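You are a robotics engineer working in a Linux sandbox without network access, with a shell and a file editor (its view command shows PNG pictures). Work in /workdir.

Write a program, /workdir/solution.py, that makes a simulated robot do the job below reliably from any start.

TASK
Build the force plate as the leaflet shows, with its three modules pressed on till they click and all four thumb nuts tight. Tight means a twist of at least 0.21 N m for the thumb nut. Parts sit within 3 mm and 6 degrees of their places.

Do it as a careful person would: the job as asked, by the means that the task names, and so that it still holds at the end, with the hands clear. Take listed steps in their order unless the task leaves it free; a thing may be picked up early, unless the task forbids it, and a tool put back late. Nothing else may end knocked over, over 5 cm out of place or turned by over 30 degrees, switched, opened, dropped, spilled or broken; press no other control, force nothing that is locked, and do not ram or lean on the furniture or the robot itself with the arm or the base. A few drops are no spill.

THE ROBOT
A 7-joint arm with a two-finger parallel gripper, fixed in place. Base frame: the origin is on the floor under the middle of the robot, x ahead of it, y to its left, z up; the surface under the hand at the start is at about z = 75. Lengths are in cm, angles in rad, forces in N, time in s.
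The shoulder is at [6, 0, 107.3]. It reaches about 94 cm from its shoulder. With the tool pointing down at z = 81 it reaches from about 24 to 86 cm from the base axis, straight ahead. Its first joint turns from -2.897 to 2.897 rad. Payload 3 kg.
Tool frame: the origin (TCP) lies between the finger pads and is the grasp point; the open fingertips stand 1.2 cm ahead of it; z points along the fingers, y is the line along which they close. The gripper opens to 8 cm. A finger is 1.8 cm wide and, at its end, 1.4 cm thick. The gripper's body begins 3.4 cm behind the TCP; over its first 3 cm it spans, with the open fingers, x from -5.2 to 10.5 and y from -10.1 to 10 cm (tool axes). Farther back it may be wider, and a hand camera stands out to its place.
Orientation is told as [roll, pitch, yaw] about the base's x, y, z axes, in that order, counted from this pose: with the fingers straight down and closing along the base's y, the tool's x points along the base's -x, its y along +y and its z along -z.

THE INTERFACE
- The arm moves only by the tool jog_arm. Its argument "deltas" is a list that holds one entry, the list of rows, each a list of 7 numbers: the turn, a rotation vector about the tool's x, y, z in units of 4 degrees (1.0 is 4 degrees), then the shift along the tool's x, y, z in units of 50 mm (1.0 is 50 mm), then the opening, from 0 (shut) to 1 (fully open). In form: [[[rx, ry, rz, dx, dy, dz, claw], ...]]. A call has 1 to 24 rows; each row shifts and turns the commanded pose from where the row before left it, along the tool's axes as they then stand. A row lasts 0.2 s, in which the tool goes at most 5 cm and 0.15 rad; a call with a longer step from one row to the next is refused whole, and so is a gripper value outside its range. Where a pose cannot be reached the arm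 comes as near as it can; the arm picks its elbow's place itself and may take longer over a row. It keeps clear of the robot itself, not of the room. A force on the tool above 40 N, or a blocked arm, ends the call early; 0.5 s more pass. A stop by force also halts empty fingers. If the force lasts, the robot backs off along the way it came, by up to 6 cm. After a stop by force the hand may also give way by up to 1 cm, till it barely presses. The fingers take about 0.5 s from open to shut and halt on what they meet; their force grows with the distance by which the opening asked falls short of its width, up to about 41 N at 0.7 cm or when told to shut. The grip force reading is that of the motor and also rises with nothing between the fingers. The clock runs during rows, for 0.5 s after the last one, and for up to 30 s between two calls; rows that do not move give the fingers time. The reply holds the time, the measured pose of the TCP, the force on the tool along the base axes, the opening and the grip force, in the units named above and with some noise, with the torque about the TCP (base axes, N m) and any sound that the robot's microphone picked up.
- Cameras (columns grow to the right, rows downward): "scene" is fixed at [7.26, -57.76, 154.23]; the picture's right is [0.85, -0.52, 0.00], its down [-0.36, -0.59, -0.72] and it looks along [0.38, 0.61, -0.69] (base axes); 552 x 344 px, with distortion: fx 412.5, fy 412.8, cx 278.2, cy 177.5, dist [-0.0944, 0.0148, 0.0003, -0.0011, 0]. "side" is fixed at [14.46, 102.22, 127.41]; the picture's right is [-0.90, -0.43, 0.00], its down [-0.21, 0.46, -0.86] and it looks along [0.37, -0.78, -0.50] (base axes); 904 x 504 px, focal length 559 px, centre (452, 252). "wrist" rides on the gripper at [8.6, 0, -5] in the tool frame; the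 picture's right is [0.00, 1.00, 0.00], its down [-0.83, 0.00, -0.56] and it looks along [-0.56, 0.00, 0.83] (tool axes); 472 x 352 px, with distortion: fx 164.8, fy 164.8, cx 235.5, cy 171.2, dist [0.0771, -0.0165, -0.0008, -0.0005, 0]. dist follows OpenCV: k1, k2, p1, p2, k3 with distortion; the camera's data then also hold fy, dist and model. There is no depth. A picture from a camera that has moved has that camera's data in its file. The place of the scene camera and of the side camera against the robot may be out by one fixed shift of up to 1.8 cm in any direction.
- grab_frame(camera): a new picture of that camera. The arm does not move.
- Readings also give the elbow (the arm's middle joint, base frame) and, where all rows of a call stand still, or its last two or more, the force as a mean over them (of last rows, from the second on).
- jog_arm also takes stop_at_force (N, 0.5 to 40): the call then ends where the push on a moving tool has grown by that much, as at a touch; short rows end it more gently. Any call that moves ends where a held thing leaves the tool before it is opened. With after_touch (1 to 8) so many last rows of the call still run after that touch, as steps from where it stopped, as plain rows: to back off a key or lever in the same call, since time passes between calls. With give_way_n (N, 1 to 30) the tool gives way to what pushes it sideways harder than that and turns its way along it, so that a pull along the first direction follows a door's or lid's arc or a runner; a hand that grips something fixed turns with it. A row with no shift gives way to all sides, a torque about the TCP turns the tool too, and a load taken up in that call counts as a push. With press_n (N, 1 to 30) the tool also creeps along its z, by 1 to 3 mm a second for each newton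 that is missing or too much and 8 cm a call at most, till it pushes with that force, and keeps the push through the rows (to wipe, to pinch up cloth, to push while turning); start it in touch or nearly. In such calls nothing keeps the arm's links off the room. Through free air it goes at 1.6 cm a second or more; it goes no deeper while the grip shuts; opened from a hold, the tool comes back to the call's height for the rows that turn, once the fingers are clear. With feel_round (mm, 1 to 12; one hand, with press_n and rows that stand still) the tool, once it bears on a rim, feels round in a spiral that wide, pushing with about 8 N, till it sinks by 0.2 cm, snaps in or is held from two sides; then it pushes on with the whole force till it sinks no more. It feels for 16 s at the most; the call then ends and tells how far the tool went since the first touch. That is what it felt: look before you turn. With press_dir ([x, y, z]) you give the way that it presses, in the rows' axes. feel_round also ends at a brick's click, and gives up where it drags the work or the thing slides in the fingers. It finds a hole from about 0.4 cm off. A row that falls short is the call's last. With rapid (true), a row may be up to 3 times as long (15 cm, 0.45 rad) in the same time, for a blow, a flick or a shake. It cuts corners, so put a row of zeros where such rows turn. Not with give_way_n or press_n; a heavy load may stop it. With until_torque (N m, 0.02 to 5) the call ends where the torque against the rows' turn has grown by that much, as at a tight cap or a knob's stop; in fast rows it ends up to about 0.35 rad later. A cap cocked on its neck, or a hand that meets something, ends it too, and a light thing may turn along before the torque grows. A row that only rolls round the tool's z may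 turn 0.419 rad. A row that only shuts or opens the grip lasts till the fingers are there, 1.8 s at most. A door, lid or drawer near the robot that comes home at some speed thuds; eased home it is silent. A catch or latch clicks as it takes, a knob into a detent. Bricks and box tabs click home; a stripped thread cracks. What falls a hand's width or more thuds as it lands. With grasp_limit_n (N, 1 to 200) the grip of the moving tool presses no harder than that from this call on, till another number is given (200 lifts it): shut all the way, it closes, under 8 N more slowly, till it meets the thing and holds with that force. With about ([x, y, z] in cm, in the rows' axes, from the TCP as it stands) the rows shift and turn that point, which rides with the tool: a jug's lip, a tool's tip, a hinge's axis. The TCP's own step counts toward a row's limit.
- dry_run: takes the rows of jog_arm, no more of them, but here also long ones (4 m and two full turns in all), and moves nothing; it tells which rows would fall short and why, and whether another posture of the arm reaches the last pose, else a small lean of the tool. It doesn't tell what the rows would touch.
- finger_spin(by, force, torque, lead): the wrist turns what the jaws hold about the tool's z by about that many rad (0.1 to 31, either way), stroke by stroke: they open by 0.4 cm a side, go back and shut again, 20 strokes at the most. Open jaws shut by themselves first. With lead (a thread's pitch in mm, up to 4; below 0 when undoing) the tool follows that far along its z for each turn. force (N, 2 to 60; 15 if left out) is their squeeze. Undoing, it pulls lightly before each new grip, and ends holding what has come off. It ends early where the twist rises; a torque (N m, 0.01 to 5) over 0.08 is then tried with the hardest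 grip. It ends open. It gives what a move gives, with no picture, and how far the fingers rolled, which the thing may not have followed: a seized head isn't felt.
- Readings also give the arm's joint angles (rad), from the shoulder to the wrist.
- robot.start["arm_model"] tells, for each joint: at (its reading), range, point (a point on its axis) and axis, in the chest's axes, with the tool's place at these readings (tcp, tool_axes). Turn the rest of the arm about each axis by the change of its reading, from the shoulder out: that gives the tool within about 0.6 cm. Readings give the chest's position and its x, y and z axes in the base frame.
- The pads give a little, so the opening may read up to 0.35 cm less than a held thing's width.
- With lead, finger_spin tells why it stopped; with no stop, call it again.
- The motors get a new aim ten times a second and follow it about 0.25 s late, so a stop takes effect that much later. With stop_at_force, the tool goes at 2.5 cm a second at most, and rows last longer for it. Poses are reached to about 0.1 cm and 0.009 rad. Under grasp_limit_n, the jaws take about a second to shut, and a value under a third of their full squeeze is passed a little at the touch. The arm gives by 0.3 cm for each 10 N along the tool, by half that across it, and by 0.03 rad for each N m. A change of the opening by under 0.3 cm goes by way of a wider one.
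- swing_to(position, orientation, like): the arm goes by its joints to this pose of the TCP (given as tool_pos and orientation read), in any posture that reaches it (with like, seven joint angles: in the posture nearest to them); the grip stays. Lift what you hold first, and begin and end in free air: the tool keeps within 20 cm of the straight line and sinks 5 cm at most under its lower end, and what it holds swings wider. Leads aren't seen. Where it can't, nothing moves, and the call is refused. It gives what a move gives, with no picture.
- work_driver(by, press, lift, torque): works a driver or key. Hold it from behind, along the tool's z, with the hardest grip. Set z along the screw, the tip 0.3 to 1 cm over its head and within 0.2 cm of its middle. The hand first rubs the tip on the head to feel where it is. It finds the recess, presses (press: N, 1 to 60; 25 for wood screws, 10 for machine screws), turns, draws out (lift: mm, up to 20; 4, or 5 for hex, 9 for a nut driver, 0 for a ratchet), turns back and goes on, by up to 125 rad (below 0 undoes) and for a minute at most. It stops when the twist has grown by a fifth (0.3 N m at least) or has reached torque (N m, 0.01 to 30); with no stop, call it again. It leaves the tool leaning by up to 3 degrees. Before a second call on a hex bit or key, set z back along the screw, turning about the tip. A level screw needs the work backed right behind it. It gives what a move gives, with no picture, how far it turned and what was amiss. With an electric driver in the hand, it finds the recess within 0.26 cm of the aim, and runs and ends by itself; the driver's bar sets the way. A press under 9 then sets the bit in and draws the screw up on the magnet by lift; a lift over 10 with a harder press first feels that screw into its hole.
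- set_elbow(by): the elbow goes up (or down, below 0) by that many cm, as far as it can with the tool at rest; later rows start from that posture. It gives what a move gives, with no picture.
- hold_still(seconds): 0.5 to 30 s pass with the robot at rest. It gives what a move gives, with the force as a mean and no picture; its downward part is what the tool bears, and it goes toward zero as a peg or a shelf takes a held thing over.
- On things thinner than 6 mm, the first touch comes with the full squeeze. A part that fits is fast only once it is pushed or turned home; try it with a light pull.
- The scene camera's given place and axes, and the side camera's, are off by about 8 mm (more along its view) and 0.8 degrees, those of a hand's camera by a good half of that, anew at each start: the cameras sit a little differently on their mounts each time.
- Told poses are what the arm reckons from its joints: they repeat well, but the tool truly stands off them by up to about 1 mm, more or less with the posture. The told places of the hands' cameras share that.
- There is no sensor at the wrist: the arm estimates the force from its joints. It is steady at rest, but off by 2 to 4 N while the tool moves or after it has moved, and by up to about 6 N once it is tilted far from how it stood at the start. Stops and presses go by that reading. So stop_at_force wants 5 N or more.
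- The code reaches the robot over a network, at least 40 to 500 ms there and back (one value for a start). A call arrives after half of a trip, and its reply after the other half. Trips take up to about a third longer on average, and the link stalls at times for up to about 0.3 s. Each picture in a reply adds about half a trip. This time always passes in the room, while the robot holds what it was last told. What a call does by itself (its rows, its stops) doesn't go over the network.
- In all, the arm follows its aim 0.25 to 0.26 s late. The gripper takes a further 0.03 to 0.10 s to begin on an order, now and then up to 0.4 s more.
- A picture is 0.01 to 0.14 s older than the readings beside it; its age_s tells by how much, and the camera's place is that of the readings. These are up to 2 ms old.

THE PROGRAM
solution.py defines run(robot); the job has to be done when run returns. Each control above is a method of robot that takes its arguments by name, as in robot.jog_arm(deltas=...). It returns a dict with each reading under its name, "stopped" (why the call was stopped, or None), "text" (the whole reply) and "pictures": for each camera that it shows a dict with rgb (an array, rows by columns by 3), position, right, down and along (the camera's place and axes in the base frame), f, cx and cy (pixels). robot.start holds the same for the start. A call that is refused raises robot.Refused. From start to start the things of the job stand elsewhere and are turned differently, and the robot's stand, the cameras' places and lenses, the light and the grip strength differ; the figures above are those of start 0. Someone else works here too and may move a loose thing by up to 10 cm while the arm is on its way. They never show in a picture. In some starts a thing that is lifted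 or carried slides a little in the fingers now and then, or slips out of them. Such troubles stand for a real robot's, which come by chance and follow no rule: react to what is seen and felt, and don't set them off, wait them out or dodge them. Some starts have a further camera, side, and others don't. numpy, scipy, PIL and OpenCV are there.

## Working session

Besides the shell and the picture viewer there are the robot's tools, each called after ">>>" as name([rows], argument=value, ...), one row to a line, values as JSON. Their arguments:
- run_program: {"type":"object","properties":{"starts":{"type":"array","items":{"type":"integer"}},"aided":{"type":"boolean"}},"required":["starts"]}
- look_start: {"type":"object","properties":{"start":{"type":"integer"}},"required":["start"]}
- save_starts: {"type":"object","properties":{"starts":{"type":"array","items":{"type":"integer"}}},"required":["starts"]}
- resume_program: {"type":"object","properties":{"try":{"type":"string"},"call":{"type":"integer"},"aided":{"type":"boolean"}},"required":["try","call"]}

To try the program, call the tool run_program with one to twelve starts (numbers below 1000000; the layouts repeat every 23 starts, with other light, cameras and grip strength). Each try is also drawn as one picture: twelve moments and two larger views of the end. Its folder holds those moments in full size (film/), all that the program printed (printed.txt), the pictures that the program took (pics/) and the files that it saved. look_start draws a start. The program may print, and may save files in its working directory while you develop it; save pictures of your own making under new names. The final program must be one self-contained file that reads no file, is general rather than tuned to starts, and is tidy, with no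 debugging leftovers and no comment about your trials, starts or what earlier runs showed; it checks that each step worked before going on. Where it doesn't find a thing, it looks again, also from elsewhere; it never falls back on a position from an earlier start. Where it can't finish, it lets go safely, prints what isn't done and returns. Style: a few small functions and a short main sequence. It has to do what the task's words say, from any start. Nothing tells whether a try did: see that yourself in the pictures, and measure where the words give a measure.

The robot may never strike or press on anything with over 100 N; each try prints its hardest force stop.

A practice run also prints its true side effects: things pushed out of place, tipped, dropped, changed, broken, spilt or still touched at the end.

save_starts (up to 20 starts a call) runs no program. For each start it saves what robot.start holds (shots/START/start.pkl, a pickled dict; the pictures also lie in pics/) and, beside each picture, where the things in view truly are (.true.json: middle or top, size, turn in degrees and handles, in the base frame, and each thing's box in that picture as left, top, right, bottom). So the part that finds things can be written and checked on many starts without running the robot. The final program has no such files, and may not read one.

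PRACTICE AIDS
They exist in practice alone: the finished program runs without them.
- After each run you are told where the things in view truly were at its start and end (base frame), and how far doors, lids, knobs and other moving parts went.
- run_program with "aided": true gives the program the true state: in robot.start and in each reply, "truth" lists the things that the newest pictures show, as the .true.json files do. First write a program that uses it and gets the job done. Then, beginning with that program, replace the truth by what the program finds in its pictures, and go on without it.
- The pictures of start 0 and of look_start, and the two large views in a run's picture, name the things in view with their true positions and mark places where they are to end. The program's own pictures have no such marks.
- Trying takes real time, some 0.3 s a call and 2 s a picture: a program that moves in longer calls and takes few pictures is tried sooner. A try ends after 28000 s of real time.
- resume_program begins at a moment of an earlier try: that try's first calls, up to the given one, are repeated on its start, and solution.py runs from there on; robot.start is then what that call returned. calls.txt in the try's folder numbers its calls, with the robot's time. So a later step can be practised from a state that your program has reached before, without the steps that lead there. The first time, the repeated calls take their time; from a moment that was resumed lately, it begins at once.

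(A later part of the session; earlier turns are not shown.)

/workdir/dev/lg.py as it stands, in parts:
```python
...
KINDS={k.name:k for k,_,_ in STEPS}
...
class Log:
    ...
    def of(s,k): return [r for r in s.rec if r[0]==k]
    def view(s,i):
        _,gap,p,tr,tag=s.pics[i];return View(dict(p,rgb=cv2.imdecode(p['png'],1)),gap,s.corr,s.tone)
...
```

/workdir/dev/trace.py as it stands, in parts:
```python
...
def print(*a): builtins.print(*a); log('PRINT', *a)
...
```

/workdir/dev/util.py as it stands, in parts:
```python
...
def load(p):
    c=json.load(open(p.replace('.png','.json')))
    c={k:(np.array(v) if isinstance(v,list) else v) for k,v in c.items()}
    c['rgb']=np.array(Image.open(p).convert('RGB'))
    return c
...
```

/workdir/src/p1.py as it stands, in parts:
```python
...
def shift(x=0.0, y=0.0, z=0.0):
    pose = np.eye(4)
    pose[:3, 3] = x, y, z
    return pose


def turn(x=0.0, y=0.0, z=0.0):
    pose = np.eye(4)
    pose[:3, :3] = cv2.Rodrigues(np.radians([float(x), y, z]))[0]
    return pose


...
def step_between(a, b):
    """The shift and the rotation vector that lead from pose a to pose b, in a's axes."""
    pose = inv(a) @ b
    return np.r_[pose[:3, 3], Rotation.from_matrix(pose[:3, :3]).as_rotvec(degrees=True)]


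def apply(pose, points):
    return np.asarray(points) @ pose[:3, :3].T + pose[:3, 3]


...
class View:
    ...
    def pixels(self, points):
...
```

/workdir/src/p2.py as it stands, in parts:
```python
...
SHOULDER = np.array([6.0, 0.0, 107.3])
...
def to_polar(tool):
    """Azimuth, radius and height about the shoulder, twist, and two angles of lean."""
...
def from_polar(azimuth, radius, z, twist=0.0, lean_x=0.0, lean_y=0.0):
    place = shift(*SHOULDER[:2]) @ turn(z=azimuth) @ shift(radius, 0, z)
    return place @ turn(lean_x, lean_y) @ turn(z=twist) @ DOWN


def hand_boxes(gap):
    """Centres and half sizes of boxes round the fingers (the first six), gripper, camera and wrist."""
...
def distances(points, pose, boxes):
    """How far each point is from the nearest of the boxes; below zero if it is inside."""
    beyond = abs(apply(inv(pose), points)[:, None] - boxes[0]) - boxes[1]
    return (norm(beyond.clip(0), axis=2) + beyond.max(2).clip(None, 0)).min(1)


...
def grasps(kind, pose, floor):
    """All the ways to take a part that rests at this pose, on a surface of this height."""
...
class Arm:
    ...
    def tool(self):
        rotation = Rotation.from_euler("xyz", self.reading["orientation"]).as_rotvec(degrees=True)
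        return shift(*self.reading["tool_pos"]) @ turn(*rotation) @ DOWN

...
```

```bash
cd /workdir && cat src/p3.py && cat dev/build.sh dev/trace.py dev/findonly.py dev/lg.py
```

```text
# ---------------------------------------------------------------- the bench

GRID = np.dstack([*np.mgrid[-110:110, -110:110], np.full((220, 220), TABLE)])
LOOKALIKES = {NUT: SENSOR, SENSOR: NUT, RING: RADIO, RADIO: RING}


def cell(points):
    return tuple(np.int32(np.round(np.asarray(points)[..., :2] + 110).clip(0, 219)).T)


class Bench:
    """What is known of the table and the things on it, and the ways to move and look about."""

    def __init__(self, robot):
        self.robot, self.arm = robot, Arm(robot)
        self.correction, self.table_tone = np.eye(4), None
        self.bare = np.zeros(GRID.shape[:2], np.uint8)
        self.top = np.zeros(GRID.shape[:2], np.uint8)
        self.leaflet = np.zeros((0, 3))
        self.poses = {}             # of the base and the deck
        self.built = []             # the steps that are done
        self.views, self.hints = [], {}

    def picture(self):
        picture = self.robot.grab_frame(camera="wrist")["pictures"]["wrist"]
        return View(picture, self.arm.gap, self.correction, self.table_tone)

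    def assembly(self):
        return [(BASE, self.poses[BASE])] + [(kind, self.poses[host] @ seat) for kind, host, seat in self.built]

    def floor(self, point):
        """The height of the table, the base or the deck under this point."""
        return max([TABLE] + [apply(pose, kind.shape[0].corners)[0, 2] for kind, pose in self.poses.items()
                              if (abs(apply(inv(pose), point)) < kind.size / 2)[:2].all()])

    def pose_cost(self, tool, opening, solids):
        cost = strain(tool)
        if cost >= BARRED:
            return cost
        centres, halves = boxes = hand_boxes(opening)
        room = min(distances(self.leaflet, tool, boxes).min(initial=9) - 1.0,
                   distances(solids[solids[:, 2] > tool[2, 3] - 6], tool, boxes).min(initial=9),
                   (apply(tool, centres)[:, 2] - halves @ abs(tool[2, :3]))[6:].min() - TABLE)
        return BARRED if room < 0.05 else cost + 4 * max(1 - room, 0) ** 2

    def solids(self):
        return np.vstack([surface(kind, pose) for kind, pose in self.assembly()])

    def travel(self, goal, grasp=None, onward=()):
        """Go to the goal by a way that clears the leaflet; False if there is none."""
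        boxes = hand_boxes(8)

        def room(tool):
            hand = distances(self.leaflet, tool, boxes).min(initial=9)
            if grasp is None:
                return hand
            load = [grasp.kind.middle], [grasp.kind.size / 2]
            return min(hand, distances(self.leaflet, tool @ grasp.held, load).min(initial=9))

        needed = min(2.5, room(self.arm.tool) - 0.3, room(goal) - 0.3)
        for widest in (100, 64, 54, 44):
            poses = route(self.arm.tool, goal, widest)
            if min(map(room, poses)) > needed and self.arm.can_follow(poses + list(onward)):
                if self.arm.follow(poses):
                    raise Setback("the arm was stopped on its way")
                return True
        return False

    def note_bare(self, view):
        """Enter in the map where this view shows the table to be bare."""
        points = GRID.reshape(-1, 3)
        pixels = np.float32(view.pixels(points)).reshape(*self.bare.shape, 2)
        bare, seen = (cv2.remap(cv2.medianBlur(np.uint8(mask), 3), pixels, None, cv2.INTER_NEAREST)
                      for mask in (view.shows("table"), view.open))
        rays = GRID - view.camera[:3, 3]
        seen = (seen > 0) & (norm(rays, axis=2) < -2.2 * rays[..., 2])
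        self.bare[seen] = bare[seen]
        _, patches, sizes, _ = cv2.connectedComponentsWithStats(
            cv2.morphologyEx(self.bare, cv2.MORPH_OPEN, np.ones((3, 3))))
        if len(sizes) > 1:
            cells = np.argwhere(patches == 1 + sizes[1:, cv2.CC_STAT_AREA].argmax())
            cv2.fillConvexPoly(self.top, cv2.convexHull(np.int32(cells[:, ::-1])), 1)

    def look_at(self, point, height=22.0, aside=0):
        """A view from above the point, with the hand turned aside by about so much; None if out of reach."""
        twist, solids, options = to_polar(self.arm.tool)[3], self.solids(), []
        for yaw, lean, back in product(range(0, 360, 20), (30, 15), (1, 7, 14)):
            tool = turn(z=yaw) @ shift(-back) @ DOWN @ turn(y=lean) @ shift(*-CAMERA[:3, 3])
            tool = shift(point[0], point[1], TABLE + height) @ tool
            detour = abs(abs(to_polar(tool)[3] - twist) - aside)
            options.append((self.pose_cost(tool, 8, solids) + 0.3 * back - 0.03 * lean + 0.012 * detour, tool))
        self.arm.opening = 8.0
        for cost, tool in sorted(options, key=lambda item: item[0])[:12]:
            if cost < 20 and self.travel(tool):
                view = self.picture()
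                self.note_bare(view)
                return view
        return None

    def sweep(self, radius):
        """Views from high over the near edge of the table, from its one end to the other."""
        start, views = to_polar(self.arm.tool)[0], []
        for azimuths in (np.arange(start, 140, 22), np.arange(start - 22, -140, -22)):
            for azimuth in azimuths:
                if not self.travel(from_polar(azimuth, radius, TABLE + 27)):
                    break
                views.append(self.picture())
                self.note_bare(views[-1])
                self.table_tone = views[0].table_tone
                ahead = [from_polar(azimuth, reach, TABLE)[:3, 3] for reach in range(30, 90)]
                if self.top[cell(ahead)].sum() < 10:
                    break
        return views

    def survey(self):
        """Find the base and the leaflet, and learn how the camera sits."""
        for radius in (42, 50):
            views = self.sweep(radius)
            score, base = max((found for view in views for found in spot(view, BASE)),
                              key=lambda item: item[0], default=(0, None))
            if score > 0.6:
                break
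        else:
            raise Setback("the base was not found")
        self.poses[BASE] = base
        self.place_leaflet(views)
        close = []
        for twist, side, lean in ((-80, 4, 0), (0, -4, 15), (90, 4, 0), (175, -4, 15)):
            yaw = to_polar(base)[0] + twist
            tool = shift(*base[:2, 3], CRUISE + 1) @ turn(z=yaw) @ shift(lean / 5 - 3, side) @ DOWN @ turn(y=lean)
            if self.pose_cost(tool, 8, self.solids()) < 5 and self.travel(tool):
                close.append(self.picture())
        showing = [view for view in close + views if overlap(view, BASE, base) > 0.6]
        self.correction, self.poses[BASE] = calibrate(showing, right_way_round(showing, base))
        for view in views + close:
            view.correct(self.correction)
        self.place_leaflet(views)

    def place_leaflet(self, views):
        score, pose = find_leaflet(views, self.poses[BASE][:3, 3])
        if score > 5000:
            sheet = apply(pose, list(product(np.linspace(0, 32, 17), np.linspace(-21, 21, 22), [0])))
            sides = sheet.reshape(17, 22, 3)[:, [0, -1]].reshape(-1, 3)
            stand = [sides - share * (sides - TABLE) * (0, 0, 1) for share in np.linspace(0, 1, 8)]
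            self.leaflet = np.vstack([sheet] + stand)

    def scan(self, offset):
        """Look the whole table over from above."""
        self.views, self.hints = [], {}
        for radius, way in ((38, 1), (58, -1), (78, 1)):
            pitch = np.degrees(22 / radius)
            for azimuth in np.arange(offset * pitch - 140, 140, pitch)[::way]:
                point = from_polar(azimuth, radius, TABLE)[:3, 3]
                if self.top[cell(point)] and not self.under_leaflet(point):
                    self.views.append(self.look_at(point, height=25))
        self.views = [view for view in self.views if view]

    def under_leaflet(self, point):
        return norm((self.leaflet - point)[:, :2], axis=1).min(initial=9) < 1.1

    def is_loose(self, kind, pose):
        """Whether a part seen at this pose can be one that is still to be built in."""
        middle = apply(pose, kind.middle)
        taken = [apply(place, other.middle) for other, place in self.assembly()
                 if other in (kind, LOOKALIKES.get(kind))]
        if kind is PEG:
            taken += [apply(self.poses[BASE], plug.corners.mean(0)) for plug in BASE.shape[1:4]]
        near = any(norm(point - middle) < 1.5 for point in taken)
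        return self.top[cell(middle)] and not self.under_leaflet(middle) and not near

    def places_to_look(self, kind):
        """Where the last scan showed something like this kind, likeliest first."""
        if kind not in self.hints:
            found = [item for view in self.views for item in self.identify(view, kind, 32)]
            self.hints[kind] = []
            for score, pose in sorted(found, key=lambda item: -item[0]):
                point = apply(pose, kind.middle)
                if score > 0.15 and all(norm(point - other) > 3 for other in self.hints[kind]):
                    self.hints[kind].append(point)
            del self.hints[kind][7:]
        return self.hints[kind]

    def identify(self, view, kind, radius):
        """(score, pose) of the loose parts of this kind within a radius of the camera, best first."""
        found = [item for item in recognise(view, kind, radius, self.floor) if self.is_loose(kind, item[1])]
        if found and kind in LOOKALIKES:
            other = LOOKALIKES[kind]
            for rival, place in recognise(view, other, radius, self.floor):
                found = [(score / 2 if score < rival and norm(apply(pose, kind.middle) - apply(place, other.middle)) < 2.5
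                          else score, pose) for score, pose in found]
        return sorted(found, key=lambda item: -item[0])

    def examine(self, kind, point):
        """Look for a part round this point: (view from straight above it, pose), or None."""
        aside = 0
        for _ in range(3):
            view = self.look_at(point, aside=aside)
            found = self.identify(view, kind, 18) if view else []
            found.sort(key=lambda item: 0.01 * norm(apply(item[1], kind.middle) - point) - item[0])
            if not found or found[0][0] < 0.2:
                return None
            score, pose = found[0]
            aim, point = point, apply(pose, kind.middle)
            if score > 0.45 and norm((point - aim)[:2]) < 3:
                return view, pose
            aside = 0 if score > 0.45 else 80
        return None

    def find(self, kind):
        for offset in (None, 0.0, 0.5):
            if offset is not None:
                self.scan(offset)
            hints = self.places_to_look(kind)
            while hints:
                found = self.examine(kind, hints.pop(0))
                if found:
                    return found
        raise Missing(f"no {kind.name} was found")

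    def clutter(self, view, kind, pose):
        """Points on the tops of whatever stands round a part, with heights guessed from the colours."""
        height = np.zeros(view.open.shape, np.float32)
        for colour, tall in HEIGHTS.items():
            height[view.shows(colour)] = tall
        height[cv2.dilate(np.uint8(view.cover(kind.shape, pose)), np.ones((7, 7))) > 0] = 0
        height = cv2.medianBlur(height, 5)
        points = view.ground(height > 0, TABLE + height[height > 0])
        points = points[(self.top[cell(points)] > 0) & (norm(points - pose[:3, 3], axis=1) < 18)]
        return points[np.unique(np.round(points / 0.5), axis=0, return_index=True)[1]]

    def free_spot(self):
        """The middle of the widest bare patch of table within easy reach."""
        room = cv2.distanceTransform(self.bare & self.top, cv2.DIST_L2, 3)
        room -= 0.5 * (abs(norm((GRID - SHOULDER)[..., :2], axis=2) - 58) - 10).clip(0)
        return GRID.reshape(-1, 3)[room.argmax()]


class Missing(Exception):
    """A part is nowhere to be seen."""


# ---------------------------------------------------------------- building

def landings(bench, grasp, targets, solids):
    """(cost, target) for each target pose at which the hand can set the part down, best first."""
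    options = [(bench.pose_cost(target @ inv(grasp.held), grasp.width + 0.8, solids), target) for target in targets]
    return sorted((item for item in options if item[0] < BARRED), key=lambda item: item[0])


def resting_poses(bench, kind, pose):
    """Poses on a free spot from which a part is easier to take; if it lies, head towards the robot."""
    spot_, middle = bench.free_spot(), apply(pose, kind.middle)
    centred = shift(-middle[0], -middle[1], -bench.floor(middle)) @ pose
    poses = [shift(*spot_) @ turn(z=yaw) @ centred for yaw in range(0, 360, 15)]
    homeward = (SHOULDER - spot_)[:2] / norm((SHOULDER - spot_)[:2])
    return [pose for pose in poses if pose[2, 2] > 0.9 or pose[:2, 2] @ homeward > 0.7]


def plan(bench, kind, view, pose, goal):
    """(grasp, resting poses) to try, best first; the latter are None if it can go straight to the goal."""
    clutter, solids = bench.clutter(view, kind, pose), bench.solids()
    seats, rests = [goal @ spin for spin in spins(kind)], resting_poses(bench, kind, pose)
    options, best, known = [], BARRED, {}
    for grasp in sorted(grasps(kind, pose, bench.floor(apply(pose, kind.middle))), key=lambda item: item.cost):
        if grasp.cost > best + 3:
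            break
        grasp.cost += bench.pose_cost(grasp.tool, grasp.opening, solids)
        if grasp.cost > min(best + 3, BARRED):
            continue
        boxes = hand_boxes(grasp.opening)
        room = np.min([distances(clutter, shift(z=z) @ grasp.tool, boxes) for z in (0, 1.5)], axis=0)
        grasp.cost += ((0.7 - room).clip(0) ** 2).sum()
        for targets, extra in ((seats, 0), (rests, 8)):
            if targets is (rests if kind is DECK else seats if kind is NUT and grasp.held[2, 2] > -0.99 else None):
                continue
            key = extra, grasp.width, *np.round(grasp.held[:3, 2:], 2).ravel()
            if key not in known:
                known[key] = landings(bench, grasp, targets, solids)[:1]
            for cost, _ in known[key]:
                options.append((grasp.cost + cost + extra, grasp, rests if extra else None))
                best = min(best, options[-1][0])
    return [option[1:] for option in sorted(options, key=lambda item: item[0])]
cd /workdir; cat src/p1.py src/p2.py src/p3.py > solution.py; [ -f src/p4.py ] && cat src/p4.py >> solution.py; cp solution.py dev/sol.py
for p in "$@"; do cat dev/$p.py >> solution.py; done; python -c "import solution" && wc -l dev/sol.py; rm -rf __pycache__


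import builtins, pickle, time, traceback
_out = open('out.txt', 'w', buffering=1); _pk = open('log.pkl', 'wb'); _N = [0, 0]; _T0 = time.time(); _tag = ['']
def log(*a): builtins.print(*a, file=_out)
def print(*a): builtins.print(*a); log('PRINT', *a)
def P(T): return '%s %s' % (T[:3, 3].round(2).tolist(), Rotation.from_matrix(T[:3, :3]).as_euler('xyz', degrees=True).round(1).tolist())
_STD = {'stopped','text','time_s','tool_pos','orientation','contact_force','torque','finger_gap','grip_force','joint angles','elbow',"joints allow a turn about the tool's z of",'chest position','chest axes','pictures','truth'}
class Spy:
    def __init__(s, r):
        s.r = r; s.start = r.start; s.Refused = r.Refused; s.truth = None
        if 'tool_pos' not in s.start: s.start = r.hold_still(seconds=.5)
        s.last = s.start
    def __getattr__(s, name):
        def call(**kw):
            t = time.time(); L = getattr(s.r, name)(**kw); d = kw.pop('deltas', [[]])[0]; _N[0] += 1; t = '(%.1fs)' % (time.time() - t); kw.pop('press_dir', 0)
            if name == 'grab_frame':
                p = dict(L['pictures']['wrist']); p['png'] = cv2.imencode('.png', p.pop('rgb'))[1]; s.truth = L.get('truth')
                pickle.dump(('pic', s.last['finger_gap'], p, s.truth, _tag[0]), _pk); _pk.flush(); log(' #%d PIC' % _N[0], _N[1], t); _N[1] += 1
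            elif name == 'dry_run':
                log(' #%d dry' % _N[0], str(L.get('would fall short', ''))[:150], t)
            else:
                s.last = L
                log(' #%d' % _N[0], len(d), kw or '', L['time_s'], L['tool_pos'], L['orientation'], 'F', L['contact_force'], 'T', L['torque'], 'g', L['finger_gap'], L['grip_force'],
                    (L['stopped'] or '').split('; the comm')[0].replace('the force on the tool changed by as much as was asked', 'FORCE'), {k: v for k, v in L.items() if k not in _STD and not k.startswith(('stop', 'mean'))} or '', t)
            return L
        return call
def keep(*a): pickle.dump(a, _pk); _pk.flush()
def wrap(owner, name, after=None, before=None):
    f = owner[name] if isinstance(owner, dict) else getattr(owner, name)
    def g(*a, **k):
        if before: before(*a, **k)
        r = f(*a, **k)
        if after: after(r, *a, **k)
        return r
    owner.__setitem__(name, g) if isinstance(owner, dict) else setattr(owner, name, g)
G = globals()
wrap(Bench, 'survey', lambda r, b: (log('SURVEY', P(b.poses[BASE]), step_between(np.eye(4), b.correction).round(2), b.table_tone), keep('survey', b.correction, b.table_tone, b.poses[BASE], b.leaflet)))
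wrap(G, 'find_leaflet', lambda r, *a: log('LEAFLET', r[0], P(r[1])))
wrap(Bench, 'scan', lambda r, b, o: keep('scan', b.top, b.bare), lambda b, o: (log('SCAN', o), _tag.__setitem__(0, 'scan')))
wrap(Bench, 'examine', lambda r, b, k, p: log('FOUND', k.name, r and P(r[1])), lambda b, k, p: (log('EXAMINE', k.name, np.round(p, 1), 'real %.0f' % (time.time() - _T0)), _tag.__setitem__(0, k.name)))
wrap(Bench, 'identify', lambda r, b, v, k, rad: rad < 30 and log('  ident', [(round(float(s), 2), apply(T, k.middle).round(1).tolist()) for s, T in r[:3]]))
wrap(G, 'plan', lambda r, b, k, v, T, g: (keep('plan', _N[1] - 1, k.name, T, b.bare, b.top), [log('PLAN', k.name, len(r), 'cost %.1f' % q.cost, to_polar(q.tool).round(1).tolist(), 'open', round(q.opening, 1), 'STAGE' if st else '') for q, st in r[:1]] or log('PLAN NONE', k.name)))

def run(robot):
    try:
        b = Bench(Spy(robot)); b.survey(); seen = []
        loose = b.is_loose
        b.is_loose = lambda k, T: loose(k, T) and all(norm((apply(T, k.middle) - p)[:2]) > 1.5 for p in seen)
        for kind, host, seat in STEPS:
            try:
                view, pose = b.find(kind)
            except Missing as e:
                print(e); continue
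            seen.append(apply(pose, kind.middle))
            plan(b, kind, view, pose, b.poses[host] @ seat)
            b.built.append((kind, host, seat))
            if kind is DECK: b.poses[DECK] = b.poses[BASE] @ seat
    except Exception:
        print(traceback.format_exc()[-900:])
import pickle,glob,sys,re,time
from sol import *
from vis0 import sheet
KINDS={k.name:k for k,_,_ in STEPS}
PAL={'table':(90,90,90),'steel':(0,255,255),'white':(255,255,255),'grey':(130,130,200),'blue':(0,0,255),'green':(0,200,0),'wood':(200,170,110),'brown':(110,40,20),'yellow':(255,255,0),'orange':(255,120,0),'black':(255,0,255)}
class Log:
    def __init__(s,run):
        s.run=run;s.rec=[];f=open(f'/workdir/runs/{run}/log.pkl','rb')
        while True:
            try:s.rec.append(pickle.load(f))
            except Exception:break
        s.pics=[r for r in s.rec if r[0]=='pic'];sv=s.of('survey');_,s.corr,s.tone,s.base,s.leaflet=sv[0] if sv else (0,np.eye(4),None,0,0)
    def of(s,k): return [r for r in s.rec if r[0]==k]
    def view(s,i):
        _,gap,p,tr,tag=s.pics[i];return View(dict(p,rgb=cv2.imdecode(p['png'],1)),gap,s.corr,s.tone)
def runs(n): return sorted((p.split('/')[-1] for p in glob.glob(f'/workdir/runs/{n}_start*')),key=lambda r:int(r.split('start')[1]))
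def crop(v,items,size=150,pad=10,text='',mask=None,others=(),dots=True):
    uv=np.vstack([v.pixels(apply(T,p.corners)) for k,T in items[:1] for p in k.shape]).clip(0,v.size);c=(uv.min(0)+uv.max(0))/2;h=np.ptp(uv,axis=0).max()/2+pad;sc=size/2/h
    M=np.array([[-sc,0,size/2+sc*c[0]],[0,-sc,size/2+sc*c[1]]]);src=255*(v.rgb/255)**.75 if mask is None else np.dstack([np.float32(mask)*255]*3)
    im=np.uint8(cv2.warpAffine(src,M,(size,size),flags=cv2.INTER_CUBIC).clip(0,255))
    for k,T in items if dots else ():
        e=find_edges(v,k.shape,T,others,2);ok=(abs(misses(v,T,e))<1)&(e[3]>0)
        for u,o in zip(v.pixels(apply(T,e[0]))@M[:,:2].T+M[:,2],ok): cv2.circle(im,tuple(int(a) for a in u.round()),0 if size<200 else 1,(0,255,0) if o else (255,0,255),-1)
    cv2.putText(im,text,(1,10),0,.38,(255,0,0));return im
```

```bash
cd /workdir && cat dev/ik.py dev/lib1.py && python - <<'E'
import pickle
s=pickle.load(open('shots/0/start.pkl','rb'))
print(s.keys()); print(s['arm_model']); print(s['text'])
E
```

```text
from lg import *
M=pickle.load(open('../shots/0/start.pkl','rb'))['arm_model'];J=M['joints'];q0=np.array([j['at'] for j in J])
def fk(q):
    T=shift(0,0,107.3)
    for j,a in zip(J,q-q0): T=T@shift(*j['point'])@turn(*np.degrees(a)*np.array(j['axis']))@shift(*-np.array(j['point']))
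    E=shift(*M['tcp']);E[:3,:3]=np.array(M['tool_axes']).T;return T@E
def ik(G,q=q0):
    r=least_squares(lambda q:np.r_[step_between(G,fk(q))*[1,1,1,.3,.3,.3],q[2]*3],q);return r.x,r.cost
def stretch(tool):
    line = apply(tool, (0, 0, -20.7)) - SHOULDER;along = line @ tool[:3, 2]
    return np.hypot(along, np.sqrt(line @ line - along ** 2) - 8.8)
if __name__=='__main__':
  print([j['range'] for j in J])
  for z in(77,89):
    for lx,ly in((0,0),(0,-15),(0,-30),(0,-50),(30,0),(50,0),(0,30),(0,50)):
        q=q0;o=''
        for r in (70,60,50,44,38,32,26):
            G=from_polar(0,r,z,45,lx,ly);q1,c=ik(G,q)
            if c<.1:q=q1
            o+='| %d s%2d %4.1f %4.1f %4.1f %4.1f%s'%(r,stretch(G),*q1[3:],'!'*int(c>.1)) if r!=60 and r!=38 else ''
        print(z,'%3d %3d'%(lx,ly),o)
import time
OFF[:]=-.5
DOWN=frame(rv=(0,np.pi,0))
def at(x,y,z,yaw=0): return frame((x,y,z),(0,0,np.radians(yaw)))
def up(T,h): return frame((0,0,h))@T
def lvl(T,z): return up(T,z-T[2,3])
STD={'stopped','text','time_s','tool_pos','orientation','contact_force','torque','finger_gap','grip_force','joint angles','elbow',"joints allow a turn about the tool's z of",'chest position','chest axes','pictures','truth'}
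LOG=[]
class Arm:
    def __init__(s,robot):
        s.r=robot;s.last=robot.start
        if 'tool_pos' not in s.last: s.last=robot.hold_still(seconds=.5)
        s.claw=s.last['finger_gap']/8 if s.last['grip_force']<3 else 0;s.aim=s.pose
    @property
    def pose(s): return frame(s.last['tool_pos'],Rot.from_euler('xyz',s.last['orientation']).as_rotvec())@DOWN
    def call(s,name,**kw):
        t=time.time();L=s.last=getattr(s.r,name)(**kw);kw.pop('deltas',0)
        print(name[:4],kw or '',L['time_s'],L['tool_pos'],L['orientation'],'F',L['contact_force'],'T',L['torque'],'g',L['finger_gap'],L['grip_force'],(L['stopped'] or '').split('; the comm')[0].replace('the force on the tool changed by as much as was asked','FORCE'),{k:v for k,v in L.items() if k not in STD and not k.startswith('stop')} or '','(%.0fs)'%(time.time()-t))
        if L['stopped'] or name!='jog_arm' or 'press_n' in kw or np.linalg.norm((s.aim-s.pose)[:3,3])>.2: s.aim=s.pose
        return L
    def go(s,*goals,speed=20,**kw):
        rows=[]
        for G in goals:
            rv=Rot.from_matrix(s.aim[:3,:3].T@G[:3,:3]).as_rotvec();d=G[:3,3]-s.aim[:3,3];R=s.aim[:3,:3]
            n=int(max(1,np.ceil(np.linalg.norm(d)/speed*5),np.ceil(np.linalg.norm(rv)/.14)))
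            for i in range(n):
                rows.append([float(v) for v in(*(rv/n/np.radians(4)),*(R.T@d/n/5),s.claw)]);R=R@Rot.from_rotvec(rv/n).as_matrix()
            s.aim=G
        for i in range(0,len(rows),24):
            L=s.call('jog_arm',deltas=[rows[i:i+24]],**kw)
            if L['stopped']:break
        return L
    def still(s,n,**kw): return s.call('jog_arm',deltas=[[[0,0,0,0,0,0,s.claw]]*n],**kw)
    def grip(s,w,**kw): s.claw=w/8; return s.still(2,**kw)
    def pic(s):
        L=s.r.grab_frame(camera='wrist');LOG.append(({k:v for k,v in s.last.items() if k!='pictures'},L['pictures']['wrist'],L.get('truth')));s.truth=L.get('truth')
        pickle.dump(LOG,open('log.pkl','wb'))
        v=View(s.last,L['pictures']['wrist']);v.cam=v.told@frame((-0.137,-0.162,0.324),np.radians([-0.134,-0.182,0.126]));print('PIC',len(LOG)-1);return v
    def tr(s,name,near=None):
        T=[t for t in s.truth if t['name'].startswith(name)]
        t=min(T,key=lambda t:np.linalg.norm(np.array(t['centre'])-(s.pose[:3,3] if near is None else near)));print('TRUE',t['name'],t['centre'],t['yaw'],t['tilt'],t['foot_top_z']);return t
def fit(sh,T,V,dof,reaches=(8,5,3,2)):
    for reach in reaches:
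        M=[(v,measure(sh,T,v,reach)) for v in V]
        def pose(x):
            q=np.zeros(6);q[dof]=x;return T@frame(q[:3],q[3:]/57.3)
        r=least_squares(lambda x:np.concatenate([((v.px(ap(pose(x),points(sh,S)[0]))-uv)*n).sum(1)*w for v,(S,uv,n,w) in M]),np.zeros(len(dof)),loss='soft_l1',f_scale=reach/5)
        T=pose(r.x)
    return T
def pick(a,G,w,**kw):
    a.claw=w/8;a.go(lvl(a.aim,90),lvl(G,90),up(G,5));a.pic();a.go(G,speed=8);a.grip(0,**kw);a.pic();a.go(lvl(G,90));a.pic()
B=at(55,15,75,-90)

DECK=[box(25,11.6,0,.6)]+[box(1.1,3,.6,3.2,k*6.35) for k in(1,-1)]+[hole(.9,.6,i*10.5) for i in(1,-1)]+[h for i in(1,-1) for j in(1,-1) for h in(hole(.9,.6,i*10.5,j*4.2),hole(.9,.6,i*3.6,j*3.05))]
NUT=[rod(2.9,.4,1.6),hole(.82,1.6)]
def pr(n,T): print(n,T[:3,3].round(2),Rot.from_matrix(T[:3,:3]).as_euler('xyz',degrees=True).round(2))
def roll(a,by,claw,lead=0,step=.41,**kw):
    n=int(np.ceil(abs(by)/step));pre=[[0,0,0,0,0,0,claw]] if claw!=a.claw else [];a.claw=claw
    a.aim=a.aim@frame((0,0,lead*by),(0,0,by))
    return a.call('jog_arm',deltas=[pre+[[0,0,float(by/n/np.radians(4)),0,0,float(lead*by/n/5),claw]]*n],**kw)
dict_keys(['stopped', 'text', 'time_s', 'tool_pos', 'orientation', 'contact_force', 'torque', 'finger_gap', 'grip_force', 'joint angles', 'elbow', 'chest position', 'chest axes', 'pictures', 'arm_model'])
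{'at': [0.56008, -0.29461, 0.02548, 2.49565, 0.00942, 0.94108, 0.5791], 'range': [[-2.86234, 2.86234], [-1.72788, 1.72788], [-2.86234, 2.86234], [0.10472, 3.03687], [-2.86234, 2.86234], [-0.57596, 3.12414], [-3.64774, 2.07694]], 'point': [[6.0, 0.0, 0.0], [6.0, 0.0, 0.0], [-1.78, -4.88, 30.24], [4.8, -0.5, 32.63], [34.79, 19.2, 16.67], [34.79, 19.2, 16.67], [42.15, 24.01, 5.96]], 'axis': [[0.0, 0.0, 1.0], [-0.5312, 0.8472, 0.0], [-0.2461, -0.1543, 0.9569], [-0.5518, 0.834, -0.0074], [0.6762, 0.4421, -0.5893], [-0.5472, 0.837, 0.0001], [-0.0005, -0.0001, -1.0]], 'slides': [False, False, False, False, False, False, False], 'tcp': [42.15, 24.01, -4.04], 'tool_axes': [[-1.0, 0.0, 0.0005], [0.0, 1.0, -0.0001], [-0.0005, -0.0001, -1.0]]}
time_s: 0.0
tool_pos: [42.16, 23.99, 103.25]
orientation: [0.0, 0.0, 0.0]
contact_force: [0.0, 0.0, 0.0]
torque: [0.0, 0.0, 0.0]
finger_gap: 8.0
grip_force: 0.0
joint angles: [0.56, -0.295, 0.026, 2.496, 0.009, 0.941, 0.579]
elbow: [4.8, -0.49, 139.9]
chest position: [-0.01, 0.02, 107.3]
chest axes: [[1.0, -0.0002, 0.0], [0.0002, 1.0, 0.0], [0.0, 0.0, 1.0]]
```

View /workdir/start0/pics/000_scene.png

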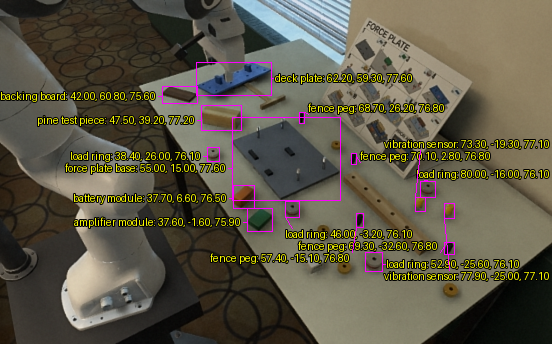

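```bash
cd /workdir/dev && cat > ik.py <<'E'
from lg import *
M=pickle.load(open('../shots/0/start.pkl','rb'))['arm_model'];q0=np.array(M['at']);RG=np.array(M['range'])
def fk(q):
    T=shift(0,0,107.3)
    for p,ax,a in zip(M['point'],M['axis'],q-q0): T=T@shift(*p)@turn(*np.degrees(a)*np.array(ax))@shift(*-np.array(p))
    E=shift(*M['tcp']);E[:3,:3]=np.array(M['tool_axes']).T;return T@E
def ik(G,q=q0):
    r=least_squares(lambda q:np.r_[step_between(G,fk(q))*[1,1,1,.3,.3,.3],q[2]*3],q);return r.x,r.cost
def stretch(tool):
    line = apply(tool, (0, 0, -20.7)) - SHOULDER;along = line @ tool[:3, 2]
    return np.hypot(along, np.sqrt(line @ line - along ** 2) - 8.8)
if __name__=='__main__':
  for z in(77,95):
    for lx,ly in((0,0),(0,-15),(0,-30),(0,-50),(30,0),(50,0),(0,30),(0,50)):
        q=q0.copy();q[0]=0;o=''
        for r in (80,70,60,50,44,38,32,26):
            G=from_polar(0,r,z,45,lx,ly);q1,c=ik(G,q)
            if c<.1:q=q1
            o+='| %d s%2d %4.1f %4.1f %4.1f %4.1f%s'%(r,stretch(G),*q1[3:],'!'*int(c>.1)) if r not in(70,60,44) else ''
        print(z,'%3d %3d'%(lx,ly),o)
E
OMP_NUM_THREADS=1 python ik.py; grep -h "dry [^(]" ../runs/013_start39/out.txt | sed 's/#[0-9]* //' | head -20; grep -n "EXAMINE\|FOUND\|PLAN" ../runs/013_start35/out.txt | head -30
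```

```text
77   0   0 | 80 s71  0.6 -0.0  1.2 -0.8| 50 s42  2.4 -0.0  0.3 -0.8| 38 s30  2.7 -0.0  0.1 -0.8| 32 s25  2.9  0.0 -0.0 -0.8| 26 s19  3.1  0.0 -0.1 -0.8
77   0 -15 | 80 s67  1.2 -0.0  0.6 -0.8| 50 s38  2.5  0.0 -0.1 -0.8| 38 s27  2.9  0.0 -0.3 -0.8| 32 s22  3.0  0.0 -0.5 -0.8| 26 s17  3.2  0.0 -0.7 -0.8
77   0 -30 | 80 s64  1.4 -0.0  0.1 -0.8| 50 s36  2.6  0.0 -0.5 -0.8| 38 s26  2.9  0.0 -0.8 -0.8| 32 s21  3.0  0.0 -1.0 -0.8| 26 s18  3.1  0.0 -1.3 -0.8
77   0 -50 | 80 s63  1.5  0.0 -0.4 -0.8| 50 s37  2.5  0.0 -1.1 -0.8| 38 s28  2.8  0.0 -1.4 -0.8| 32 s24  2.9  0.0 -1.6 -0.8| 26 s18  2.9 -0.0 -1.9 -0.8
77  30   0 | 80 s72  0.5  0.5  1.3 -1.1!| 50 s43  2.2  0.9  0.7 -1.7| 38 s32  2.6  1.1  0.6 -1.9| 32 s27  2.7  1.2  0.6 -2.1| 26 s22  2.9  1.3  0.5 -2.2
77  50   0 | 80 s74  0.4  0.9  1.4 -1.2!| 50 s46  2.1  1.1  1.0 -1.9| 38 s35  2.5  1.1  1.0 -2.1| 32 s30  2.6  1.1  0.9 -2.2| 26 s26  2.8  1.2  0.9 -2.3
77   0  30 | 80 s83  0.5  0.0  1.5 -0.8!| 50 s53  1.9 -0.0  1.1 -0.8| 38 s41  2.4 -0.0  0.9 -0.8| 32 s35  2.6 -0.0  0.8 -0.8| 26 s29  2.8 -0.0  0.7 -0.8
77   0  50 | 80 s90  0.5 -0.0  1.6 -0.8!| 50 s61  1.6 -0.0  1.6 -0.8| 38 s49  2.1 -0.0  1.3 -0.8| 32 s43  2.3 -0.0  1.2 -0.8| 26 s37  2.5 -0.0  1.1 -0.8
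95   0   0 | 80 s71  0.6 -0.0  1.4 -0.8| 50 s42  2.4 -0.0  0.7 -0.8| 38 s30  2.8  0.0  0.7 -0.8| 32 s24  2.9  0.0  0.7 -0.8| 26 s19  3.1  0.0  0.8 -0.8
95   0 -15 | 80 s66  1.3 -0.0  0.8 -0.8| 50 s36  2.6 -0.0  0.4 -0.8| 38 s24  2.9  0.0  0.3 -0.8| 32 s18  3.1  0.0  0.4 -0.8| 26 s13  3.3  0.0  0.6 -0.8
95   0 -30 | 80 s62  1.5 -0.0  0.4 -0.8| 50 s32  2.7 -0.0 -0.1 -0.8| 38 s20  3.1  0.0 -0.1 -0.8| 32 s14  3.3  0.0  0.0 -0.8| 26 s 8  3.5  0.0  0.4 -0.8
95   0 -50 | 80 s58  1.7  0.0 -0.2 -0.8| 50 s29  2.8  0.0 -0.7 -0.8| 38 s17  3.2  0.0 -0.8 -0.8| 32 s11  3.3 -0.0 -0.9 -0.8| 26 s 7  3.5 -0.0 -0.8 -0.8
95  30   0 | 80 s72  0.5  0.5  1.5 -1.0| 50 s42 -1.4  0.7  2.3 -0.6| 38 s31 -1.8  0.8  2.5 -0.5| 32 s25 -1.9  0.9  2.6 -0.5| 26 s20 -2.1  1.0  2.6 -0.5
95  50   0 | 80 s72  0.4  0.8  1.6 -1.0!| 50 s43  2.2  0.9  1.2 -1.6| 38 s32  2.6  0.9  1.2 -1.7| 32 s27  2.8  0.9  1.2 -1.7| 26 s22  2.9  0.8  1.3 -1.8
95   0  30 | 80 s83  0.5 -0.0  1.7 -0.8!| 50 s53  1.9 -0.0  1.4 -0.8| 38 s41  2.4 -0.0  1.3 -0.8| 32 s36  2.6 -0.0  1.3 -0.8| 26 s30  2.8 -0.0  1.3 -0.8
95   0  50 | 80 s90  0.5  0.0  1.8 -0.8!| 50 s60  1.6 -0.0  1.8 -0.8| 38 s48  2.1 -0.0  1.7 -0.8| 32 s42  2.3 -0.0  1.6 -0.8| 26 s37  2.5 -0.0  1.6 -0.8
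 dry  (0.2s)
 dry  (0.4s)
 dry  (0.4s)
 dry  (0.3s)
 dry  (0.4s)
 dry  (0.5s)
 dry  (0.4s)
 dry  (0.4s)
 dry  (0.7s)
 dry  (0.4s)
 dry  (0.4s)
 dry  (0.4s)
 dry  (1.1s)
 dry  (0.6s)
 dry  (0.6s)
 dry row 7, 8, 9 (row 7: joint 5, 6 at its end (1 is at the shoulder); short by 3.4 cm and 0.035 rad; another posture of the arm reaches the last pose) (0.5s)
 dry row 7, 8, 9 (row 7: joint 5, 6 at its end (1 is at the shoulder); short by 3.4 cm and 0.035 rad; another posture of the arm reaches the last pose) (0.4s)
 dry row 7, 8, 9, 10 (row 7: joint 5, 6 at its end (1 is at the shoulder); short by 1.2 cm and 0.017 rad; another posture of the arm reaches the last pose) (0.4s)
 dry row 7, 8, 9 (row 7: joint 5, 6 at its end (1 is at the shoulder); short by 0.9 cm and 0.017 rad; another posture of the arm reaches the last pose) (0.4s)
 dry  (0.3s)
69:EXAMINE amplifier module [62.5 -5.7 75.9] real 80
74:FOUND amplifier module [62.44, -5.75, 75.22] [0.0, 0.0, 4.6]
75:PLAN amplifier module 125 cost 0.0 [-5.8, 56.7, 76.7, 10.5, 0.0, 0.0] open 5.2 
76:EXAMINE load ring [55.3 -6.3 76.1] real 87
81:FOUND load ring [55.36, -6.24, 75.0] [0.0, -0.0, 0.0]
82:PLAN load ring 612 cost 0.0 [-7.2, 49.8, 76.5, 22.2, 0.0, 0.0] open 5.0 
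83:EXAMINE load ring [45.9 23.5 76.1] real 93
88:FOUND load ring [45.9, 23.5, 75.0] [0.0, 0.0, -0.0]
89:PLAN load ring 580 cost 0.0 [30.5, 46.3, 76.5, 14.5, 0.0, 0.0] open 5.0 
90:EXAMINE load ring [ 83.2 -14.7  76.1] real 98
95:FOUND load ring [83.18, -14.71, 75.01] [0.0, 0.0, -0.0]
96:PLAN load ring 330 cost 0.8 [-10.8, 78.6, 76.5, -4.2, -0.7, -10.0] open 5.0 
97:EXAMINE load ring [80.  -9.1 76.1] real 106
102:FOUND load ring [80.03, -9.11, 75.0] [0.0, -0.0, 1.9]
103:PLAN load ring 254 cost 0.0 [-7.0, 74.6, 76.5, 68.9, 0.0, -0.0] open 5.0 
104:EXAMINE deck plate [65.  67.6 77. ] real 112
109:FOUND deck plate [65.45, 67.97, 76.66] [0.6, 4.4, 54.6]
110:PLAN deck plate 4 cost 1000.0 [48.4, 84.2, 79.2, -83.8, 0.1, 4.5] open 2.8 
111:EXAMINE thumb nut [43.2 -3.8 76. ] real 121
117:FOUND thumb nut [43.08, -3.76, 75.0] [0.0, -0.0, 1.6]
118:PLAN thumb nut 370 cost 0.0 [-5.8, 37.3, 76.3, 52.4, 0.0, -0.0] open 4.5 
119:EXAMINE thumb nut [77.9  4.  76. ] real 131
124:FOUND thumb nut [77.89, 3.99, 75.0] [0.0, -0.0, 0.5]
125:PLAN thumb nut 73 cost 4.3 [3.2, 72.0, 76.3, -17.7, 0.0, -0.0] open 4.5 
126:EXAMINE thumb nut [44.9  4.1 76. ] real 137
131:FOUND thumb nut [44.88, 4.07, 75.0] [0.0, -0.0, 0.3]
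132:PLAN thumb nut 370 cost 0.0 [6.0, 39.1, 76.3, 39.3, 0.0, -0.0] open 4.5 
133:EXAMINE thumb nut [78.5 -1.5 76. ] real 145
138:FOUND thumb nut [78.54, -1.58, 75.0] [-0.0, -0.0, -0.4]
139:PLAN thumb nut 81 cost 3.3 [-1.2, 72.6, 76.4, 45.8, -0.0, -0.0] open 4.5 
```

```bash
cd /workdir && grep -H "PLAN" runs/013_start*/out.txt runs/012_start6/out.txt | awk '{for(i=1;i<=NF;i++) if($i=="cost" && $(i+1)>5) print}' | sed 's/runs.01._start//; s/.out.txt:PLAN//' ; ls runs/013_start35 runs/013_start35/film shots/12 shots/12/pics
```

```text
26 load ring 48 cost 1000.0 [23.5, 87.2, 76.5, -33.9, -0.0, -0.0] open 5.0 
26 fence peg 48 cost 1000.0 [38.6, 75.6, 77.9, -9.1, 0.0, 0.0] open 3.0 
26 pine test piece 180 cost 11.9 [85.4, 48.9, 78.2, 65.4, -9.0, 4.1] open 5.2 
27 battery module 48 cost 6.4 [35.3, 78.0, 77.2, -26.8, 5.4, -2.7] open 7.0 
28 thumb nut 64 cost 5.5 [46.1, 82.7, 76.5, 180.2, 0.1, -20.0] open 4.5 STAGE
28 pine test piece 4 cost 1014.5 [54.2, 82.3, 78.2, 79.6, -0.0, 0.0] open 6.0 
34 pine test piece 180 cost 18.1 [59.3, 32.9, 78.2, 64.7, -0.1, 0.1] open 5.2 
35 deck plate 4 cost 1000.0 [48.4, 84.2, 79.2, -83.8, 0.1, 4.5] open 2.8 
40 thumb nut 78 cost 5.2 [21.4, 86.6, 76.6, 187.9, 5.5, -39.6] open 4.5 STAGE
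6 vibration sensor 56 cost 7.5 [12.5, 89.1, 78.3, 167.5, -10.8, -48.8] open 3.2 
runs/013_start35:
calls.txt
film
film.png
log.pkl
out.txt
pics
printed.txt
solution.py

runs/013_start35/film:
00_0s.png
01_11s.png
02_26s.png
03_40s.png
04_57s.png
05_70s.png
06_88s.png
07_104s.png
08_126s.png
09_145s.png
10_175s.png
11_198s.png

shots/12:
pics
start.pkl

shots/12/pics:
000_scene.json
000_scene.png
000_scene.true.json
000_side.json
000_side.png
000_side.true.json
000_wrist.json
000_wrist.png
000_wrist.true.json
```

```bash
cd /workdir/dev && cat > t8.py <<'E'
from lg import *
import ik
ims=[]
for run,names in (('013_start26',('load ring','fence peg')),('013_start28',('pine test piece',)),('013_start35',('deck plate',))):
    L=Log(run)
    for _,i,name,T,bare,top in L.of('plan'):
        if name in names and to_polar(T)[1]>75:
            k=KINDS[name];v=L.view(i);im=np.uint8(v.rgb).copy()
            for u in v.pixels(L.leaflet[:374]): cv2.circle(im,tuple(int(a) for a in u.round()),1,(0,255,0),-1)
            cv2.circle(im,tuple(int(a) for a in v.pixels(T[None,:3,3])[0]),8,(255,0,0),1)
            best=[]
            for g in grasps(k,T,75):
                best.append((round(distances(L.leaflet,g.tool,hand_boxes(g.opening)).min(),1),round(ik.stretch(g.tool),1),to_polar(g.tool).round().tolist()))
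            ok=sorted([b for b in best if b[1]<71.4],reverse=True)
            print(run,name,T[:3,3].round(1),ok[:3], 'minstretch',min(b[1] for b in best))
            if not ok or ok[0][0]<1.5: ims.append(im[::-1,::-1])
from PIL import Image
top=np.hstack(ims[:2]);bot=np.hstack(ims[2:4])
sc=[cv2.resize(np.array(Image.open(f'../shots/{n}/pics/000_scene.png').convert('RGB')),(472,294)) for n in (3,5,12)]
Image.fromarray(np.vstack([np.hstack([top,cv2.resize(sc[0],(472,352))]),np.hstack([bot,cv2.resize(sc[1],(472,352))])])).save('/tmp/a.png')
E
OMP_NUM_THREADS=1 python t8.py; python - <<'E'
import json
for n in (3,5,12):
    for cam in ('scene','side'):
        try:
            for t in json.load(open(f'/workdir/shots/{n}/pics/000_{cam}.true.json')):
                if 'leaflet' in t['name'] or 'deck' in t['name'] or 'pine' in t['name']: print(n,t)
        except Exception as e: print(e)
E
```

```text
013_start26 load ring [85.9 34.8 75. ] [(np.float64(2.4), np.float64(71.3), [24.0, 87.0, 77.0, 221.0, 33.0, -38.0]), (np.float64(2.4), np.float64(71.3), [24.0, 87.0, 77.0, 221.0, 33.0, -38.0]), (np.float64(0.2), np.float64(70.2), [24.0, 87.0, 77.0, 206.0, 22.0, -45.0])] minstretch 69.9
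013_start26 fence peg [65.1 47.2 75. ] [(np.float64(1.3), np.float64(58.7), [39.0, 76.0, 78.0, 186.0, 5.0, -50.0]), (np.float64(1.3), np.float64(58.7), [39.0, 76.0, 78.0, 186.0, 5.0, -50.0]), (np.float64(1.2), np.float64(64.2), [39.0, 76.0, 78.0, 6.0, 1.0, -10.0])] minstretch 58.6
013_start28 pine test piece [54.2 66.7 75. ] [(np.float64(2.0), np.float64(70.3), [54.0, 82.0, 78.0, 80.0, -2.0, -12.0]), (np.float64(2.0), np.float64(70.3), [54.0, 82.0, 78.0, 80.0, -2.0, -12.0]), (np.float64(2.0), np.float64(70.3), [54.0, 82.0, 78.0, -100.0, -2.0, -12.0])] minstretch 69.5
013_start35 deck plate [65.4 68.  76.7] [] minstretch 72.8
string indices must be integers, not 'str'
string indices must be integers, not 'str'
string indices must be integers, not 'str'
string indices must be integers, not 'str'
string indices must be integers, not 'str'
string indices must be integers, not 'str'Traceback (most recent call last):
  File "/workdir/dev/t8.py", line 18, in <module>
    top=np.hstack(ims[:2]);bot=np.hstack(ims[2:4])
                               ~~~~~~~~~^^^^^^^^^^
    return _nx.concatenate(arrs, 1, dtype=dtype, casting=casting)
           ~~~~~~~~~~~~~~~^^^^^^^^^^^^^^^^^^^^^^^^^^^^^^^^^^^^^^^
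ValueError: need at least one array to concatenate
```

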